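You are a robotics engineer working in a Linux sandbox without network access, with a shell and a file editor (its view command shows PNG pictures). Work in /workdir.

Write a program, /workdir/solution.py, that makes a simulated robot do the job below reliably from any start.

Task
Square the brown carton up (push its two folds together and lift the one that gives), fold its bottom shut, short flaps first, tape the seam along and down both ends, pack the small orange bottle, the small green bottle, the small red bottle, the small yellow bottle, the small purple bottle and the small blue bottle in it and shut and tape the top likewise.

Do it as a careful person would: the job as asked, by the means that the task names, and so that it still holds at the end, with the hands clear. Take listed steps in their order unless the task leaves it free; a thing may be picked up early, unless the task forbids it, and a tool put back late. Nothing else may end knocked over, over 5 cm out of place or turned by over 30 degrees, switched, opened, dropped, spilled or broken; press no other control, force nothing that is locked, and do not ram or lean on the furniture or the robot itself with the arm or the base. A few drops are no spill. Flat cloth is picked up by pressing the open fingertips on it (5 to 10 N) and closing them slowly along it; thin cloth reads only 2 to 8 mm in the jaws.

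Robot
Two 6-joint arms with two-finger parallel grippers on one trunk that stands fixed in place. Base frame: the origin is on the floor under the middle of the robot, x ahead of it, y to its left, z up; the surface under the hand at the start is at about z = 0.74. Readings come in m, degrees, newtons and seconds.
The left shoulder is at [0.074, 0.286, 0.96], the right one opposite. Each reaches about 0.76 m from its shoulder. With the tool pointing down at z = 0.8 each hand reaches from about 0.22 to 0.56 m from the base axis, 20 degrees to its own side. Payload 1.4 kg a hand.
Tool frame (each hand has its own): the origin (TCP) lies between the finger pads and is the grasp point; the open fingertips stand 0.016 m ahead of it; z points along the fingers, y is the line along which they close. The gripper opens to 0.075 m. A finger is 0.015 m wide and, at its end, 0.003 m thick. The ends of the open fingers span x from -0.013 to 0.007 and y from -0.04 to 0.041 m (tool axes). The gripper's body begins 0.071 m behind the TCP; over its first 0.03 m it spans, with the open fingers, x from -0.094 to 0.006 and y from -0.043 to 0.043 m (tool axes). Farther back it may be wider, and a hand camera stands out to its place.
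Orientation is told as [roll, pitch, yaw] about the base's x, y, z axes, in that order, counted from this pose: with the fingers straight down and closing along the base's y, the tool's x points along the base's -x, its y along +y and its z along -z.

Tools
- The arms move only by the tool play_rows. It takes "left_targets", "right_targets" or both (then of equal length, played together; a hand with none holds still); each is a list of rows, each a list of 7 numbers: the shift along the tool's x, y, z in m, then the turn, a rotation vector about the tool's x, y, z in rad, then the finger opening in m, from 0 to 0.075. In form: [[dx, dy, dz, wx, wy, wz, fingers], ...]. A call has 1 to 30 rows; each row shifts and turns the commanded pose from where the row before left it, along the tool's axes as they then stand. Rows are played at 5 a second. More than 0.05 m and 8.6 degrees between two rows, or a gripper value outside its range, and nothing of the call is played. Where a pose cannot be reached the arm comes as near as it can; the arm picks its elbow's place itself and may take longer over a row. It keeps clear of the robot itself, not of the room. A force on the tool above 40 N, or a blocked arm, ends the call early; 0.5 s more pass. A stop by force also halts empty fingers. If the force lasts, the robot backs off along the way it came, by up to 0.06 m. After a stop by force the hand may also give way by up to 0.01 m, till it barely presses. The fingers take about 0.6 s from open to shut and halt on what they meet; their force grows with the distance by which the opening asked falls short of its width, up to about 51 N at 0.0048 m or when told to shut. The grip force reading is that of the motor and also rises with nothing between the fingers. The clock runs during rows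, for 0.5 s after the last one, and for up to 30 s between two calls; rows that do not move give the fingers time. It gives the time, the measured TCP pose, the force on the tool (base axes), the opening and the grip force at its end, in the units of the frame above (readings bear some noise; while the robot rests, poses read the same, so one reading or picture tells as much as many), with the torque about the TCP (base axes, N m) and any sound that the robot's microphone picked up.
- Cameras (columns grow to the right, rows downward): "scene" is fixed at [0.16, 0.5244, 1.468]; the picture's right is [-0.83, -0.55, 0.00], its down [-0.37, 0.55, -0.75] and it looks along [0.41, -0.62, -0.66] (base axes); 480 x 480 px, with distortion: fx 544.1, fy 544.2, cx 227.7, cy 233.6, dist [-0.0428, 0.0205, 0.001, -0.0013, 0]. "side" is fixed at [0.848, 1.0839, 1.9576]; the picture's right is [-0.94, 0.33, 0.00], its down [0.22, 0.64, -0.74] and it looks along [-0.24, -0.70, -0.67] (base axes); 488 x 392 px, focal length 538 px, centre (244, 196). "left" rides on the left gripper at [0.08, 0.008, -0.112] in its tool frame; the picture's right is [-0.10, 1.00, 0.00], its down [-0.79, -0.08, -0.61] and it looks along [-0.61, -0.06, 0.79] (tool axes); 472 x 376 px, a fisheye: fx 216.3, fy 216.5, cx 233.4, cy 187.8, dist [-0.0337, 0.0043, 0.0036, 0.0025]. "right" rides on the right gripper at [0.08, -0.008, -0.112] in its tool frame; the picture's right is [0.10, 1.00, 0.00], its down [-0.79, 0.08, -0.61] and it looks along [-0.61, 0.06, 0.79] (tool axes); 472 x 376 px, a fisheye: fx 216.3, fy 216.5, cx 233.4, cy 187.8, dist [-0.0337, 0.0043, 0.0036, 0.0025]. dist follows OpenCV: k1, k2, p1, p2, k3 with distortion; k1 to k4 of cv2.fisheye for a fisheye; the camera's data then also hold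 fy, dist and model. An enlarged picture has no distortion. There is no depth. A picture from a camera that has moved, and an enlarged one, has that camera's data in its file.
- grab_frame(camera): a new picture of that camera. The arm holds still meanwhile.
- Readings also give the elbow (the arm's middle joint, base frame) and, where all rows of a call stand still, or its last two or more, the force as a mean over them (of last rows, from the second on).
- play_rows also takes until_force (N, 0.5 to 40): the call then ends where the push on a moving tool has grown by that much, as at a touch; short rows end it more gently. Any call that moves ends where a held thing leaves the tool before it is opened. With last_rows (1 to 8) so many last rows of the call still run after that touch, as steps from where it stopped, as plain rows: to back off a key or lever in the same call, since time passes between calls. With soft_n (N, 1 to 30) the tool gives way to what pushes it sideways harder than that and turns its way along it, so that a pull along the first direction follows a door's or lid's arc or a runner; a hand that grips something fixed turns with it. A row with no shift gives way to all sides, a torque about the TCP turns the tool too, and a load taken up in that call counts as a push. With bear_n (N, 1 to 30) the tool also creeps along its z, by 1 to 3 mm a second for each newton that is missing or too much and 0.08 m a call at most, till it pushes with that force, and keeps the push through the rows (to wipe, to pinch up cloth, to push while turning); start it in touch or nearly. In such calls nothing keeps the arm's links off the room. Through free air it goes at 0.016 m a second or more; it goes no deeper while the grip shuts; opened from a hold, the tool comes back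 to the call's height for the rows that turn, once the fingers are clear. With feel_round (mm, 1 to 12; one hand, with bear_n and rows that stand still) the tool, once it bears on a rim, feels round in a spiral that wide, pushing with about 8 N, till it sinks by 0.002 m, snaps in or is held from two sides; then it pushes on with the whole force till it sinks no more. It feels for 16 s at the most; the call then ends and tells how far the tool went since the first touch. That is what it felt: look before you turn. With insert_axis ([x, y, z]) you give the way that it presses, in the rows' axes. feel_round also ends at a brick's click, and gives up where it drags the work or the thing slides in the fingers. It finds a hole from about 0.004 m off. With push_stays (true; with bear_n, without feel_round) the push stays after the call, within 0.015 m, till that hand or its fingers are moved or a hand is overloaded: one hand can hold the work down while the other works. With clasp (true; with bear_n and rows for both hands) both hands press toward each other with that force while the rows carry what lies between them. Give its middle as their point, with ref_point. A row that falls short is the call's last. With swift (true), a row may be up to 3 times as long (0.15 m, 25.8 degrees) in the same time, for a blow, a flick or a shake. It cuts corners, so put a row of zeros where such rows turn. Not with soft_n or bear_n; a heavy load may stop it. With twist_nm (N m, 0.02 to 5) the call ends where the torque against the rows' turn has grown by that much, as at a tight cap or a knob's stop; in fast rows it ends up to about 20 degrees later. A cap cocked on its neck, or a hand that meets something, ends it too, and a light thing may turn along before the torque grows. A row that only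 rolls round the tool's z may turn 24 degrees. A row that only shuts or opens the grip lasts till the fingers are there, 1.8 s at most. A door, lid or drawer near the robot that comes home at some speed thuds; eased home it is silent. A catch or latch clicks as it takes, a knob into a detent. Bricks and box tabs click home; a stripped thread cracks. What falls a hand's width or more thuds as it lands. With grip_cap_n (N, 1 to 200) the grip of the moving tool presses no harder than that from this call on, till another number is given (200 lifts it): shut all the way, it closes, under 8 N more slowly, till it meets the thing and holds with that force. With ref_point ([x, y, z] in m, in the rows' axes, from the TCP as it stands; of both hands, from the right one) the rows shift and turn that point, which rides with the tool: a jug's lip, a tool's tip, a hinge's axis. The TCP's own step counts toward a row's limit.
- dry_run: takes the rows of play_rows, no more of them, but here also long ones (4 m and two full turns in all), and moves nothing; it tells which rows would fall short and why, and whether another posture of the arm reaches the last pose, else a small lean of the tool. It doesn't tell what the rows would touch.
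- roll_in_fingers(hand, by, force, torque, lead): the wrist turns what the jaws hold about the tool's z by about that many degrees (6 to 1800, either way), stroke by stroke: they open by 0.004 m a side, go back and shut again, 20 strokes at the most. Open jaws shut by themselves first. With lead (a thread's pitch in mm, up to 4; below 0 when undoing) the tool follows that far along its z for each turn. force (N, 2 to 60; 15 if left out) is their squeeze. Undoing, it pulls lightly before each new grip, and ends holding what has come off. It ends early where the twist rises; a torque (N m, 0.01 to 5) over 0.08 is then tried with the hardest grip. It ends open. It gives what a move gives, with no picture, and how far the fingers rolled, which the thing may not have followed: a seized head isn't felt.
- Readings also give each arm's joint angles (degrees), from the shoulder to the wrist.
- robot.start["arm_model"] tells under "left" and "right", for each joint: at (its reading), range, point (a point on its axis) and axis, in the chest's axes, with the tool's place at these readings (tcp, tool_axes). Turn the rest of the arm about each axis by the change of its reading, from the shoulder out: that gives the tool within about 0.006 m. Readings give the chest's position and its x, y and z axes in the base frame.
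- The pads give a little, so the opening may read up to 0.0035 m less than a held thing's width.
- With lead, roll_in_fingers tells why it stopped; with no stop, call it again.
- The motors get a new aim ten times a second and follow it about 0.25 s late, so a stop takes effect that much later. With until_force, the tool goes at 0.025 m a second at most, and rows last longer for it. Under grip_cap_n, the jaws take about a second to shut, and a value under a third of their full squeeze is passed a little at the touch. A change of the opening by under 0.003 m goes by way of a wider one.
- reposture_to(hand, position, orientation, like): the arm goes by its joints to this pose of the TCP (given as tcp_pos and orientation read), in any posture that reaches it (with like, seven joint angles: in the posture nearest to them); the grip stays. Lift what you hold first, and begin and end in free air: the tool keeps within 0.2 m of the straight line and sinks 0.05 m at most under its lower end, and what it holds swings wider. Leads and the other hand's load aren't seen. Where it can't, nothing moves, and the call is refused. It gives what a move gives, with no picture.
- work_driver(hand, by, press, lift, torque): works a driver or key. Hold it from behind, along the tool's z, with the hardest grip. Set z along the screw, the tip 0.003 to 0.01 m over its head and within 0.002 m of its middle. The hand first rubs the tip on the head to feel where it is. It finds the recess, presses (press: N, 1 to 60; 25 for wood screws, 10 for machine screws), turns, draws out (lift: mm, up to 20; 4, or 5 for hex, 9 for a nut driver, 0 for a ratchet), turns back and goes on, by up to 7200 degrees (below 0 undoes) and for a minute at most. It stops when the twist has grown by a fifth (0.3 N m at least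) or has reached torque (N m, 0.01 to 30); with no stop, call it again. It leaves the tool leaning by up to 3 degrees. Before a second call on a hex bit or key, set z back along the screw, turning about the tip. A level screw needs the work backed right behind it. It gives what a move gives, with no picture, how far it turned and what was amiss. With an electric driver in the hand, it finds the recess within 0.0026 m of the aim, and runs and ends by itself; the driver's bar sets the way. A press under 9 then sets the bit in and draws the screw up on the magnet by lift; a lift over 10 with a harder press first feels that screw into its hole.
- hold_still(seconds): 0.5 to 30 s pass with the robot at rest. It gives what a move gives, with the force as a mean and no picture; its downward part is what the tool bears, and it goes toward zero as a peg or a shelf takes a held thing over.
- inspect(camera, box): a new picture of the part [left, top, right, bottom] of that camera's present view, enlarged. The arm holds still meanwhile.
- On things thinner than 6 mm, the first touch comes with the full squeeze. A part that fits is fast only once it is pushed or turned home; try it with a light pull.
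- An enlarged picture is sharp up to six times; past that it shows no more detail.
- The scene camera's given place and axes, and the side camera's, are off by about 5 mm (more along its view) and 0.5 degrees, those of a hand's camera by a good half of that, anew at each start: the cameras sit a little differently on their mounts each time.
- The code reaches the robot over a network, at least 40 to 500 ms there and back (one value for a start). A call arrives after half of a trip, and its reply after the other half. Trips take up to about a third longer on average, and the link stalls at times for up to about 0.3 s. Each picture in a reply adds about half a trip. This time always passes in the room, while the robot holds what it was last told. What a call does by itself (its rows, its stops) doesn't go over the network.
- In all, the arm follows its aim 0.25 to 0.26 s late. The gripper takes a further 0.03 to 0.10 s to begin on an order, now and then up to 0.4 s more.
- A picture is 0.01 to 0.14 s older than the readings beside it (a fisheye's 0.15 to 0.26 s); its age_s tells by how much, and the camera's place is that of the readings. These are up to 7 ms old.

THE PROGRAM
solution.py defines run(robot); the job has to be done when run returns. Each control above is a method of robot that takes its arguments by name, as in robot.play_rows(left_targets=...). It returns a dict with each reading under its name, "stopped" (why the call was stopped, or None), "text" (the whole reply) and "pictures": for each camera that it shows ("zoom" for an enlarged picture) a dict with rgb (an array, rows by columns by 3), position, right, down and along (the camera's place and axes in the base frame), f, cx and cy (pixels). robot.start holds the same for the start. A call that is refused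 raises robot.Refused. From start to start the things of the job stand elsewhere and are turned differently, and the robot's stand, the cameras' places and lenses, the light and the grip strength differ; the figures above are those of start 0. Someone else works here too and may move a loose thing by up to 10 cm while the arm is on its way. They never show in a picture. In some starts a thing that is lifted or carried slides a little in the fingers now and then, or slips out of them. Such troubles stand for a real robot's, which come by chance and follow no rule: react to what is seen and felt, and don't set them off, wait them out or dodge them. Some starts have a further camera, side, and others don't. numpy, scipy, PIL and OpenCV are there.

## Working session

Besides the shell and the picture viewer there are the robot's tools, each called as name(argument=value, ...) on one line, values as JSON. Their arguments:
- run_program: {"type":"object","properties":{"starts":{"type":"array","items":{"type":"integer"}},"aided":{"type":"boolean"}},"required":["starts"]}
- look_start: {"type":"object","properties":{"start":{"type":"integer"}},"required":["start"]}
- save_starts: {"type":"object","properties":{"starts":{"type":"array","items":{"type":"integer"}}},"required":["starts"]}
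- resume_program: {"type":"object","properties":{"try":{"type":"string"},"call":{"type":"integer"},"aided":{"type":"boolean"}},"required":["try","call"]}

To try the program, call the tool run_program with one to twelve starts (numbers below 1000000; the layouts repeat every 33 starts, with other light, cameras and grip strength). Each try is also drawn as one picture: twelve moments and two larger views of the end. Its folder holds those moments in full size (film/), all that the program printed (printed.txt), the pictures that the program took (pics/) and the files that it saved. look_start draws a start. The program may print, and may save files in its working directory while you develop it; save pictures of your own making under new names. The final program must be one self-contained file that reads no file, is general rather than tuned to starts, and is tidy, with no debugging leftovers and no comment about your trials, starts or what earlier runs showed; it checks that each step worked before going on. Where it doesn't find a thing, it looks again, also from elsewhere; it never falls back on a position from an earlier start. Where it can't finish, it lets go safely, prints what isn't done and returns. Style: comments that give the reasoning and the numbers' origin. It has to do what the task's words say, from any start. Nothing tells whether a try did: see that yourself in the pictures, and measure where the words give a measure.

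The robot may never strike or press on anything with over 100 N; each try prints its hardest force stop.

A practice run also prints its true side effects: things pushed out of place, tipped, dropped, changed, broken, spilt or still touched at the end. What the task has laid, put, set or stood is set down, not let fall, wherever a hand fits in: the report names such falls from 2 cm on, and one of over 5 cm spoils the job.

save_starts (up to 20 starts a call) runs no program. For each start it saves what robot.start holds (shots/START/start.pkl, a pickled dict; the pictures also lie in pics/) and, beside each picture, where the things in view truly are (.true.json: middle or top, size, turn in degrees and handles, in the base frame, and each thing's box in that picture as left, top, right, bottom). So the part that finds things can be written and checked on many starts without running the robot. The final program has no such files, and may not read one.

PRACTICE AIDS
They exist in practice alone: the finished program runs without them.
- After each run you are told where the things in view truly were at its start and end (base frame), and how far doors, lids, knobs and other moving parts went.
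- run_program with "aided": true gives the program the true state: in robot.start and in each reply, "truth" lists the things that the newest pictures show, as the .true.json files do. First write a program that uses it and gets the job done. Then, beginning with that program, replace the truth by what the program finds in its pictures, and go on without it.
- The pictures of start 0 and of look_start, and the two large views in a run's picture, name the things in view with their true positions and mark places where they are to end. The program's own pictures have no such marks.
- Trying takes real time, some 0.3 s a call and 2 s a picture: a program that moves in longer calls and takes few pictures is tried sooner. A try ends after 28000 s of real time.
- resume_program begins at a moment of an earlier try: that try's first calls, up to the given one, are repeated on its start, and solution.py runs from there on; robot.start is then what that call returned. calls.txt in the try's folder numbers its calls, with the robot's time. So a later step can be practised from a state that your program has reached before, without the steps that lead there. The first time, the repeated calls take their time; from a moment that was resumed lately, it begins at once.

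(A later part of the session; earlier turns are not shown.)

resume_program(try="031_start26", call=86, aided=true)

```text
start 26: the program ran to its end; ended at 218 s after 44 calls; force stops 0; side effects: none; picture: runs/032_start26/film.png
truly, at the start (base frame, m): brown carton middle [0.453, 0.131, 0.742], turned -90.0 degrees; small orange bottle middle [0.37, -0.137, 0.793], turned -54.0 degrees; brown carton inside top [0.397, 0.131, 0.798], turned -90.0 degrees; small green bottle middle [0.567, -0.192, 0.793], turned -57.0 degrees; small red bottle middle [0.482, -0.103, 0.793], turned -4.0 degrees; small yellow bottle middle [0.449, -0.196, 0.793], turned 25.0 degrees; small purple bottle middle [0.359, -0.297, 0.793], turned -174.0 degrees; small blue bottle middle [0.421, -0.268, 0.793], turned 178.0 degrees; brown carton back bottom flap middle [0.363, 0.021, 0.749], turned to 0.0 degrees (shut 90.0, open 0.0); brown carton front bottom flap middle [0.363, 0.131, 0.742], turned to 0.0 degrees (shut 90.0, open 0.0); brown carton left bottom flap middle [0.366, 0.156, 0.748], turned to 0.0 degrees (shut 90.0, open 0.0); brown carton back wall middle [0.454, 0.021, 0.749], turned to 178.0 degrees (shut 90.0, open 0.0); brown carton left wall middle [0.453, 0.156, 0.748], turned to 2.0 degrees (shut 90.0, open 0.0); brown carton back top flap middle [0.545, 0.022, 0.749], turned to 0.0 degrees (shut 90.0, open 0.0); brown carton left top flap middle [0.54, 0.157, 0.748], turned to 0.0 degrees (shut 90.0, open 0.0); brown carton front top flap middle [0.544, 0.131, 0.742], turned to 0.0 degrees (shut 90.0, open 0.0)
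truly, at the end (base frame, m): brown carton middle [0.396, 0.133, 0.858], turned -165.0 degrees; small orange bottle middle [0.37, -0.137, 0.793], turned -54.0 degrees; brown carton inside top [0.41, 0.078, 0.915], turned -165.0 degrees; small green bottle middle [0.567, -0.192, 0.793], turned -57.0 degrees; small red bottle middle [0.483, -0.102, 0.793], turned -4.0 degrees; small yellow bottle middle [0.449, -0.196, 0.793], turned 25.0 degrees; small purple bottle middle [0.359, -0.297, 0.793], turned -174.0 degrees; small blue bottle middle [0.421, -0.268, 0.793], turned 178.0 degrees; brown carton back bottom flap middle [0.413, 0.043, 0.939], turned to 51.0 degrees (shut 90.0, open 0.0); brown carton front bottom flap middle [0.401, 0.116, 0.943], turned to 40.3 degrees (shut 90.0, open 0.0); brown carton left bottom flap middle [0.459, 0.093, 0.918], turned to 87.9 degrees (shut 90.0, open 0.0); brown carton right bottom flap middle [0.356, 0.063, 0.918], turned to 88.2 degrees (shut 90.0, open 0.0); brown carton back wall middle [0.418, 0.022, 0.858], turned to 93.5 degrees (shut 90.0, open 0.0); brown carton left wall middle [0.487, 0.098, 0.858], turned to 86.5 degrees (shut 90.0, open 0.0); brown carton right wall middle [0.328, 0.057, 0.858], turned to 86.5 degrees (shut 90.0, open 0.0); brown carton left top flap middle [0.486, 0.098, 0.772], turned to 1.2 degrees (shut 90.0, open 0.0)
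truly, parts that move: brown carton back bottom flap turns from 90 (shut) to 0 (open) degrees: 0 at the start, -19.1 to 90.4 on the way, 51 at the end; brown carton front bottom flap turns from 90 (shut) to 0 (open) degrees: 0 at the start, 0 to 73 on the way, 40.3 at the end; brown carton left bottom flap turns from 90 (shut) to 0 (open) degrees: 0 at the start, -2.1 to 100.1 on the way, 87.9 at the end; brown carton back wall turns from 90 (shut) to 0 (open) degrees: 178 at the start, 89.3 to 178 on the way, 93.5 at the end; brown carton left wall turns from 90 (shut) to 0 (open) degrees: 2 at the start, 2 to 90.7 on the way, 86.5 at the end; brown carton back top flap turns from 90 (shut) to 0 (open) degrees: 0 at the start, -1.5 to 13.2 on the way, 1.8 at the end; brown carton left top flap turns from 90 (shut) to 0 (open) degrees: 0 at the start, 0 to 1.4 on the way, 1.2 at the end; brown carton front top flap turns from 90 (shut) to 0 (open) degrees: 0 at the start, -2.8 to 3.5 on the way, -2.8 at the end
```

```bash
cd /workdir && cat $(tools/last 1)/out.txt; tools/looks 7
```

```text
  look#90 l q[0.73] K(0.417 0.095 0.923; -160) 91 90 2 -7 -3 0 1 0 0 err(-6 -2 3; 1) [-0.2 -0.2  0.8  1.6  0.9 -0.6]
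ready2 #90 | l e(-3 4 -13; 1 2 1) F(0.5 0.2 -0.8) w75.0 | r e(-2 3 -2; -1 1 -0) F(-0.1 -1.0 2.6) w75.0 | C [0.404, 0.151, 0.858] y-161 t90 bB-8 W90 rB93
ready2 #94 | l e(-4 1 -5; 0 1 0) F(1.0 0.4 0.4) w75.0 | r e(-2 3 -2; -1 1 -0) F(-0.2 -1.3 2.8) w75.0 | C [0.404, 0.151, 0.858] y-161 t90 bB-8 W90 rB94
ready2 #95 | l e(-5 3 -8; 0 1 0) F(3.7 0.0 -1.3) w75.0 | r e(-1 3 -3; -1 1 -0) F(-1.8 -0.9 2.5) w75.0 | C [0.404, 0.151, 0.859] y-161 t90 bB-8 W90 lB4 rB96
short2 #96 | l e(1 2 -8; 0 1 -0) F(5.8 0.9 2.0) w75.0 | r e(-1 4 -4; -1 2 -0) F(-4.5 -3.3 5.3) w75.0 | C [0.404, 0.15, 0.858] y-163 t90 bB-8 W86 lB13 rB96
short2 #97 | l e(9 5 -1; 1 -2 1) F(6.4 1.6 2.1) w75.0 | r e(-1 4 -4; -1 2 0) F(-4.2 -2.9 5.1) w75.0 | C [0.404, 0.15, 0.858] y-163 t90 bB-8 W86 lB23 rB96
short2 #98 | l e(4 1 3; 2 -3 1) F(3.7 0.6 4.9) w75.0 | r e(-1 4 -4; -1 2 0) F(-2.6 0.8 3.6) w75.0 | C [0.404, 0.15, 0.858] y-163 t90 bB-8 W86 lB57 rB97
short2 #99 | l e(1 -0 3; 2 -2 1) F(0.4 0.7 4.3) w75.0 | r e(-2 2 -8; -1 4 1) F(-0.4 2.7 2.2) w75.0 | C [0.404, 0.149, 0.858] y-163 t90 bB-8 W86 lB80 rB105
  look#106 r q[0.54] K(0.411 0.093 0.923; -163) 88 90 93 -7 -2 1 1 0 0 err(0 7 3; -3) [-1.4 -0.5  0.5  1.8 -1.6 -1.3]
round #107 | l e(-6 -2 -7; 1 -0 0) F(-0.2 0.9 4.0) w75.0 | r e(2 -1 -0; 0 0 -0) F(2.0 -0.8 1.0) w74.9 | C [0.395, 0.142, 0.858] y-161 t90 bB4 W87 lB98 rB97
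far #109 | l e(-9 -8 -6; -0 1 -1) F(-3.3 3.1 3.7) w74.9 | r e(-6 8 -2; 1 -0 1) F(1.7 -4.4 0.8) w0.0 | C [0.393, 0.143, 0.858] y-164 t90 bB37 W86 lB100 rB95
far #110 | l e(-5 -11 -3; -2 2 -1) F(-3.3 1.5 2.2) w75.0 | r e(-3 1 -2; 0 0 1) F(2.2 -3.1 3.4) w0.0 | C [0.393, 0.143, 0.858] y-164 t90 bB42 W86 lB97 rB91
far #111 | l e(-3 -6 -1; -3 2 -2) F(-4.0 -0.1 3.5) w74.8 | r e(0 -4 0; 0 1 1) F(1.8 -4.2 4.3) w0.0 | C [0.393, 0.146, 0.858] y-164 t90 bB45 W87 fT3 lB94 rB88
out #114 | l e(-2 2 -1; -0 1 0) F(0.4 -0.3 -1.1) w75.0 | r e(0 -2 -3; -1 1 0) F(0.2 -1.5 7.0) w0.0 | C [0.392, 0.147, 0.858] y-164 t90 bB50 W87 lB83 rB88
far90 #116 | l e(-1 2 -1; -0 0 0) F(-0.7 0.5 -0.3) w75.0 | r e(2 -1 0; 1 -1 0) F(1.2 -1.6 15.3) w0.0 | C [0.391, 0.151, 0.858] y-164 t90 bB90 W86 lB90 rB90
  look#118 l q[0.89] K(0.404 0.100 0.923; -161) 89 90 93 90 -2 1 1 0 1 err(-4 2 2; 3) [-0.  -0.   0.1  1.4  0.9 -0.7]
near #121 | l e(0 -3 2; -1 -1 -1) F(-3.2 5.3 3.2) w0.0 | r e(-6 8 -1; 1 -1 1) F(0.0 -3.9 16.9) w0.0 | C [0.394, 0.14, 0.859] y-164 t90 bB90 bT10 W86 fB13 lB90 rB90
near #122 | l e(-2 1 3; -1 0 -0) F(-3.0 3.9 8.1) w0.0 | r e(-5 6 -1; 1 -1 1) F(0.2 -3.0 15.4) w0.0 | C [0.394, 0.139, 0.858] y-164 t91 bB90 bT12 W86 fB34 lB90 rB90
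near #123 | l e(-1 -4 6; -2 -0 -1) F(-3.6 2.9 13.6) w0.0 | r e(-4 4 -2; 1 -1 1) F(-0.9 -2.2 13.9) w0.0 | C [0.395, 0.138, 0.858] y-164 t91 bB90 bT13 W86 fB73 lB90 rB90
free #126 | l e(-3 0 -0; -0 0 0) F(-0.8 0.2 -1.1) w0.0 | r e(-1 1 -7; -1 0 0) F(-0.6 0.2 -2.2) w0.0 | C [0.396, 0.133, 0.858] y-165 t90 bB51 W86 fB40 lB88 rB88
  look#129 sr q[0.89 0.69] K(0.405 0.081 0.922; -166) 87 90 90 51 44 1 1 1 1 err(-1 4 2; -1) [-1.  -0.3  0.3  2.5 -1.4 -0.7]
end #130 | C [0.396, 0.133, 0.858] y-165 t90 bB51 W86 fB40 lB88 rB88
```

```bash
cd /workdir; ls; ls src tools
```

```text
__pycache__
pics
runs
shots
solution.py
src
start0
tools
v
src:
base.py
dbg.py
e1.py
e10.py
e11.py
e12.py
e13.py
e2.py
e3.py
e4.py
e5.py
e6.py
e7.py
e8.py
e9.py
geo.py
see.py

tools:
a.py
an.py
b.py
c.py
cam.py
fitc.py
jq.py
last
lay.py
looks
mk
mock.py
mont.py
opt.py
ov.py
show
t.py
t2.py
tr.py
vis.py
```

```bash
cd /workdir; cat src/base.py
```

```text
import numpy as np
import cv2
from scipy.spatial.transform import Rotation

TABLE = 0.74
HANDS = ("left", "right")
SIDE = {"left": 1.0, "right": -1.0}
OPEN = 0.075
X, Y, Z = np.eye(3)
DOWN = np.diag([-1.0, 1.0, -1.0])


def vec(*a):
    return np.array(a, float)


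def unit(v):
    v = np.asarray(v, float)
    return v / np.linalg.norm(v)


def rot(axis, deg):
    return Rotation.from_rotvec(unit(axis) * np.radians(deg)).as_matrix()


def pose(p, R=None):
    T = np.eye(4)
    T[:3, 3] = p
    if R is not None:
        T[:3, :3] = R
    return T


def inv(T):
    return pose(-T[:3, :3].T @ T[:3, 3], T[:3, :3].T)


def apply(T, P):
    return np.asarray(P, float) @ T[:3, :3].T + T[:3, 3]


def shifted(T, d):
    return pose(T[:3, 3] + d, T[:3, :3])


def turned(T, point, axis, deg):
    R = rot(axis, deg)
    return pose(point + R @ (T[:3, 3] - point), R @ T[:3, :3])


def axes(z, x=None, y=None):
    z = unit(z)
    if y is None:
        y = unit(np.cross(z, x))
        return np.column_stack([np.cross(y, z), y, z])
    x = unit(np.cross(y, z))
    return np.column_stack([x, np.cross(z, x), z])


def rotvec(R):
    return Rotation.from_matrix(R).as_rotvec()


def blend(A, B, s):
    w = rotvec(A[:3, :3].T @ B[:3, :3])
    return pose((1 - s) * A[:3, 3] + s * B[:3, 3], A[:3, :3] @ Rotation.from_rotvec(s * w).as_matrix())


def gap(A, B):
    return np.linalg.norm(A[:3, 3] - B[:3, 3]), np.degrees(np.linalg.norm(rotvec(A[:3, :3].T @ B[:3, :3])))


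def wrap(deg):
    return (deg + 180.0) % 360.0 - 180.0


def cosd(a):
    return np.cos(np.radians(a))


def sind(a):
    return np.sin(np.radians(a))


def atan2d(a, b):
    return np.degrees(np.arctan2(a, b))


# Arm lengths, from the joint points in robot.start["arm_model"].
UPPER, FORE, WRIST, FORE_BEND = 0.264, 0.2523, 0.074, 13.76
WRIST_TO_TCP = vec(0.044, 0.0, 0.1665)
LIMITS = np.array([[-148, 173], [-88, 118], [16, 175], [-88, 88], [2, 178], [-118, 118]], float)
TIP = vec(0.0, 0.0, 0.016)


def ik(hand, T):
    s = SIDE[hand]
    R = T[:3, :3]
    w = T[:3, 3] - R @ WRIST_TO_TCP - vec(0.06, 0.3 * s, 0.96)
    az = atan2d(w[1], w[0])
    out, nrm = vec(cosd(az), sind(az), 0), vec(-sind(az), cosd(az), 0)
    z = R[:, 2]
    elev = atan2d(z[2], z @ out)
    if elev > 90:
        elev -= 360
    side = np.degrees(np.arcsin(np.clip(z @ nrm, -1, 1)))
    r, h = w @ out - 0.02 - WRIST * cosd(elev), w[2] - WRIST * sind(elev)
    c = (r * r + h * h - UPPER ** 2 - FORE ** 2) / (2 * UPPER * FORE)
    bend = np.degrees(np.arccos(np.clip(c, -1, 1)))
    up = atan2d(h, r) + atan2d(FORE * sind(bend), UPPER + FORE * cosd(bend))
    j2, j3 = 90 - up, bend + FORE_BEND
    x0 = sind(elev) * out - cosd(elev) * Z
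    roll = atan2d(np.cross(x0, R[:, 0]) @ z, x0 @ R[:, 0])
    return vec(-s * az, j2, j3 - 300 * max(c - 1, 0), 90 - j2 - j3 - elev, 90 + s * side, -s * roll)


def fk(hand, q, points=False):
    s = SIDE[hand]
    az = -s * q[0]
    out, nrm = vec(cosd(az), sind(az), 0), vec(-sind(az), cosd(az), 0)
    def way(e):
        return cosd(e) * out + sind(e) * Z
    elev = 90 - q[1] - q[2] - q[3]
    sh = vec(0.06, 0.3 * s, 0.96) + 0.02 * out
    el = sh + UPPER * way(90 - q[1])
    wr = el + FORE * way(90 + FORE_BEND - q[1] - q[2])
    w = wr + WRIST * way(elev)
    side = s * (q[4] - 90)
    z = cosd(side) * way(elev) + sind(side) * nrm
    x0 = way(elev - 90)
    x = cosd(q[5]) * x0 - s * sind(q[5]) * np.cross(z, x0)
    R = np.column_stack([x, np.cross(z, x), z])
    T = pose(w + R @ WRIST_TO_TCP, R)
    return (T, np.array([sh, el, wr, w])) if points else T


def margin(hand, T):
    q = ik(hand, T)
    return min((q - LIMITS[:, 0]).min(), (LIMITS[:, 1] - q).min())


def body(hand, T, opening=0.0):
    """Balls (centres, radii) that cover the hand and the arm."""
    balls = [(-0.044, 0, z, 0.031) for z in (-0.11, -0.14, -0.17)] + [(0.08, 0.008 * SIDE[hand], -0.112, 0.016)]
    balls += [(x, 0, -0.122, 0.008) for x in (0.02, 0.05)]
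    for s in (-1, 1):
        for x, z, r in ((0.0, 0.012, 0.004), (-0.005, -0.01, 0.008), (-0.007, -0.04, 0.012), (-0.03, -0.035, 0.011), (-0.06, -0.058, 0.012)):
            balls.append((x, s * (opening / 2 + 0.5 * r), z, r))
        balls += [(x, s * (0.045 - opening / 4), -0.085, 0.016) for x in (-0.01, -0.044, -0.078)]
    balls = np.array(balls)
    shoulder, elbow, wrist, centre = fk(hand, ik(hand, T), True)[1]
    across = unit(np.cross(shoulder - vec(0.06, 0.3 * SIDE[hand], 0.96), Z))
    knee = elbow + 0.06 * rot(across, 90 - FORE_BEND) @ unit(wrist - elbow)
    motor = centre + 0.066 * np.cross(across, unit(centre - wrist))
    arm = np.vstack([np.linspace(wrist, motor, 3)[1:], np.linspace(wrist, knee, 6), np.linspace(elbow, shoulder, 5)[:3]])
    return np.vstack([apply(T, balls[:, :3]), arm]), np.r_[balls[:, 3], np.full(len(arm), 0.036)]


def tool(back, left, yaw):
    """The tool's axes when it is turned by yaw and its wrist then leans back (to the robot) and to the left."""
    return Rotation.from_rotvec(np.radians([-left, -back, 0])).as_matrix() @ rot(Z, yaw) @ DOWN


# The table, and the plate that the arms stand on.
FIXED = [(pose(vec(0.7, 0, TABLE - 0.1)), vec(0.5, 1, 0.1)), (pose(vec(0, 0, 0.88)), vec(0.145, 0.45, 0.03))]


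def room(balls, solids):
    """The least distance between balls and boxes (pose, half sizes)."""
    least = 1.0
    for T, half in solids:
        d = np.abs(apply(inv(T), balls[0])) - half
        least = min(least, (np.linalg.norm(np.maximum(d, 0), axis=1) + np.minimum(d.max(1), 0) - balls[1]).min())
    return least


def apart(a, b):
    return (np.linalg.norm(a[0][:, None] - b[0], axis=2) - a[1][:, None] - b[1]).min()


def at(p, R, ref=TIP):
    """The tool pose that has the tool's point ref at p."""
    return pose(np.asarray(p, float) - R @ ref, R)


def project(cam, P):
    d = np.asarray(P, float) - cam["position"]
    x, y, z = d @ cam["right"], d @ cam["down"], d @ cam["along"]
    if cam.get("model") == "fisheye":
        r = np.maximum(np.hypot(x, y), 1e-9)
        t, k = np.arctan2(r, z), cam["dist"]
        s = t * (1 + k[0] * t ** 2 + k[1] * t ** 4 + k[2] * t ** 6 + k[3] * t ** 8) / r
        a, b = x * s, y * s
    else:
        z = np.maximum(z, 1e-3)
        a, b = x / z, y / z
        if cam.get("model") == "radial":
            k1, k2, p1, p2, k3 = cam["dist"]
            r2 = a * a + b * b
            s = 1 + k1 * r2 + k2 * r2 ** 2 + k3 * r2 ** 3
            a, b = a * s + 2 * p1 * a * b + p2 * (r2 + 2 * a * a), b * s + p1 * (r2 + 2 * b * b) + 2 * p2 * a * b
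    return np.stack([cam["f"] * a + cam["cx"], cam.get("fy", cam["f"]) * b + cam["cy"]], -1)


# Joint stiffness (N m / rad) and the lag that friction causes (degrees), from command against reading.
STIFF = vec(80, 80, 80, 10, 10, 10)
LAG = vec(0.37, 1.05, 0.95, 1.15, 0.9, 0.7)
CREEP = vec(6, 10, 8, 3, 4, 2.5)
NONE = np.zeros(3)


def jacobian(hand, q, ref=TIP):
    T, (shoulder, elbow, wrist, centre) = fk(hand, q, True)
    s, p = SIDE[hand], apply(T, ref)
    across = vec(sind(s * q[0]), cosd(q[0]), 0)
    turns = np.array([-s * Z, across, across, across, s * np.cross(unit(centre - wrist), across), -s * T[:3, 2]])
    return np.cross(turns, p - np.array([vec(0.06, 0.3 * s, 0), shoulder, elbow, wrist, centre, centre])).T


class Trouble(Exception):
    """A step did not work."""


class Arms:
    def __init__(self, robot):
        self.robot = robot
        self.last = robot.start if "left_tcp_pos" in robot.start else robot.hold_still(seconds=0.5)
        self.cmd, self.goal, self.push, self.lead, self.trim = {}, {}, {}, {}, {}
        self.grip = {h: OPEN if self.width(h) > 0.07 else 0.0 for h in HANDS}
        self.solids = []
        self.sag = {h: np.zeros(6) for h in HANDS}
        self.off = {h: np.zeros(6) for h in HANDS}
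        self.load = {h: (0.0, NONE) for h in HANDS}
        for h in HANDS:
            self.rebase(h)

    def rebase(self, hand):
        self.cmd[hand] = self.goal[hand] = self.read(hand)
        self.push[hand], self.trim[hand], self.lead[hand] = NONE, NONE, np.zeros(6)

    def read(self, hand):
        R = Rotation.from_euler("xyz", self.last[hand + "_orientation"], degrees=True).as_matrix() @ DOWN
        return fk(hand, ik(hand, pose(self.last[hand + "_tcp_pos"], R)) + self.off[hand])

    def correct(self, hand, off):
        """Takes a new estimate of how far the joints truly are from their readings; the arm stays where it is."""
        self.goal[hand] = fk(hand, ik(hand, self.goal[hand]) + off - self.off[hand])
        self.off[hand] = off

    def tip(self, hand, ref=TIP):
        return apply(self.read(hand), ref)

    def width(self, hand):
        return self.last[hand + "_grip_width"]

    def force(self, hand):
        return np.array(self.last.get(hand + "_mean force", self.last[hand + "_ft_force"]))

    def command(self, hand, T, push):
        q = ik(hand, T)
        step = q - ik(hand, self.goal[hand])
        if np.abs(step).max() > 1e-6:
            self.lead[hand] = np.clip(step / 0.2 * CREEP, -LAG, LAG)
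        self.goal[hand], self.push[hand] = T, push
        weight, middle = self.load[hand]
        torque = jacobian(hand, q).T @ push + jacobian(hand, q, middle)[2] * weight
        aim = ik(hand, shifted(T, self.trim[hand])) - self.off[hand] + self.lead[hand] + self.sag[hand] + np.degrees(torque / STIFF)
        return fk(hand, np.clip(aim, *LIMITS.T))

    def eased(self, hand, path):
        """Draws a long last row out, so that the arm does not swing past its end and stick there."""
        before, (T, opening, push) = path[-2][0] if len(path) > 1 else self.goal[hand], path[-1]
        step = np.abs(ik(hand, T) - ik(hand, before)).max()
        shares = (0.5, 0.78, 0.92, 1) if step > 2.5 else (0.55, 0.85, 1) if step > 0.8 else (1,)
        return path[:-1] + [(blend(before, T, s), opening, push) for s in shares]

    def play(self, paths, **options):
        """paths: {hand: [(pose, opening, push), ...]}, one entry a row."""
        rows, paths = {h: [] for h in paths}, {h: self.eased(h, p) for h, p in paths.items()}
        for h, p in paths.items():  # DBG
            T = min((r[0] for r in p), key=lambda T: margin(h, T))  # DBG
            if margin(h, T) < -1: print("   limit", h, ik(h, T).round())  # DBG
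        for i in range(max(len(p) for p in paths.values())):
            aims = {}
            for h, path in paths.items():
                T, self.grip[h], push = path[min(i, len(path) - 1)]
                aims[h] = self.command(h, T, push)
            parts = 1 + int(max((gap(self.cmd[h], aims[h]) / vec(0.049, 8.5)).max() for h in paths))
            for h in paths:
                for T in [blend(self.cmd[h], aims[h], (k + 1) / parts) for k in range(parts)]:
                    D = inv(self.cmd[h]) @ T
                    rows[h].append([float(a) for a in (*D[:3, 3], *rotvec(D[:3, :3]), self.grip[h])])
                    self.cmd[h] = T
        for first in range(0, len(rows[h]), 30):
            self.last = self.robot.play_rows(**{h + "_targets": r[first:first + 30] for h, r in rows.items()}, **options)
            if self.last["stopped"] or "out of reach" in self.last["text"]:
                print("!!", self.last["time_s"], str(self.last["stopped"])[:95], [l[:6] + l[50:] for l in self.last["text"].split("\n") if "reach" in l])  # DBG
                for h in paths:
                    self.rebase(h)
                raise Trouble("an arm was stopped")

    def path(self, hand, goals=None, grip=None, push=NONE, speed=0.15, spin=40.0, ref=TIP):
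        T, poses, F = self.goal[hand], [], pose(ref)
        for G in [T] if goals is None else [goals] if isinstance(goals, np.ndarray) else goals:
            d, a = gap(T, G)
            n = 1 + int(max(d / (0.2 * speed), a / (0.2 * spin), 0 if poses else np.linalg.norm(push - self.push[hand]) / 3))
            poses += [blend(T @ F, G @ F, (i + 1) / n) @ inv(F) for i in range(n)]
            T = G
        pushes = np.linspace(self.push[hand], push, len(poses) + 1)[1:]
        return [(T, self.grip[hand] if grip is None else grip, f) for T, f in zip(poses, pushes)]

    def swing(self, hand, G, grip=None):
        a, b = ik(hand, self.goal[hand]), ik(hand, G)
        n = 1 + int(max((gap(self.goal[hand], G) / vec(0.035, 7)).max(), np.abs(a - b).max() / 7))
        return [(fk(hand, q), self.grip[hand] if grip is None else grip, NONE) for q in np.linspace(a, b, n + 1)[1:]]

    def travel(self, hand, G, grip=None):
        """Goes to G through free air, by the shortest of a few detours that keeps clear of the things and the other arm."""
        other, self.trim[hand] = HANDS[hand == "left"], NONE
        arm, S = body(other, self.cmd[other], self.grip[other]), self.goal[hand]
        opening = self.grip[hand] if grip is None else grip

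        def free(T):
            balls = body(hand, T, opening)
            return min(room(balls, self.solids + FIXED), apart(balls, arm) - 0.005, margin(hand, T) / 200)

        def leg(P, Q):
            a, b = ik(hand, P), ik(hand, Q)
            n = 1 + int(max((gap(P, Q) / vec(0.03, 7)).max(), np.abs(a - b).max() / 7))
            return [fk(hand, q) for q in np.linspace(a, b, n + 1)[1:]]

        def detours(T):
            home = unit(vec(0.2, 0.3 * SIDE[hand], T[2, 3]) - T[:3, 3])
            ways = (NONE, -0.05 * T[:3, 2], 0.06 * Z, -0.1 * T[:3, 2], 0.12 * Z + 0.03 * home, 0.06 * Z + 0.1 * home, 0.18 * Z + 0.12 * home)
            return [shifted(T, d) for d in ways if margin(hand, shifted(T, d)) > 2 or d is NONE]

        def length(P, Q):
            return gap(S, P)[0] + gap(P, Q)[0] + gap(Q, G)[0]

        # Close to the two ends no more room is asked for than they have themselves.
        ends, best = [(T, free(T) - 0.004) for T in (S, G)], None
        for P, Q in sorted(((P, Q) for P in detours(S) for Q in detours(G)), key=lambda via: length(*via)):
            way = [T for a, b in ((S, P), (P, Q), (Q, G)) if gap(a, b)[0] > 0 or b is Q for T in leg(a, b)]
            lack = max(min(0.02, *(f + 0.3 * gap(T, E)[0] for E, f in ends)) - free(T) for T in way)
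            if best is None or lack < best[0] - 0.002:
                best = lack, way
            if lack <= 0:
                break
        if best[0] > 0.002: print("   tight travel", hand, round(best[0] * 1000), [round(f * 1000) for _, f in ends])  # DBG
        self.play({hand: [(T, opening, NONE) for T in best[1]]})
        self.learn(hand)

    def move(self, hand, goals=None, **how):
        return self.play({hand: self.path(hand, goals, **how)})

    def both(self, left, right, pushes=(NONE, NONE), grips=(None, None), **how):
        return self.play({h: self.path(h, G, g, f, **how) for h, G, g, f in zip(HANDS, (left, right), grips, pushes)})

    def follow(self, paths, *steered):
        """Plays the paths, then adds to the steered hands' aim what they have stayed short of it."""
        self.play(paths)
        for h in steered:
            self.trim[h] = np.clip(self.trim[h] + 0.7 * (apply(self.goal[h], TIP) - self.tip(h)), -0.025, 0.025)

    def fingers(self, hand, opening, **options):
        return self.play({hand: [(self.goal[hand], opening, self.push[hand])]}, **options)

    def learn(self, hand):
        """After a move through free air: what the joints have stayed off their goal is their sag in this posture."""
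        e = ik(hand, self.goal[hand]) - ik(hand, self.read(hand))
        self.sag[hand] = np.clip(self.sag[hand] + 0.7 * e, -3, 3)
        return e

    def settle(self, hand, within=0.002, ref=TIP):
        for _ in range(3):
            e = self.learn(hand)
            if np.linalg.norm(self.tip(hand, ref) - apply(self.goal[hand], ref)) < within:
                return
            self.lead[hand] = np.where(np.abs(e) > 0.15 * vec(1, 1, 1, 2, 2, 4), np.sign(e) * LAG, 0.5 * self.lead[hand])
            self.fingers(hand, self.grip[hand])
```

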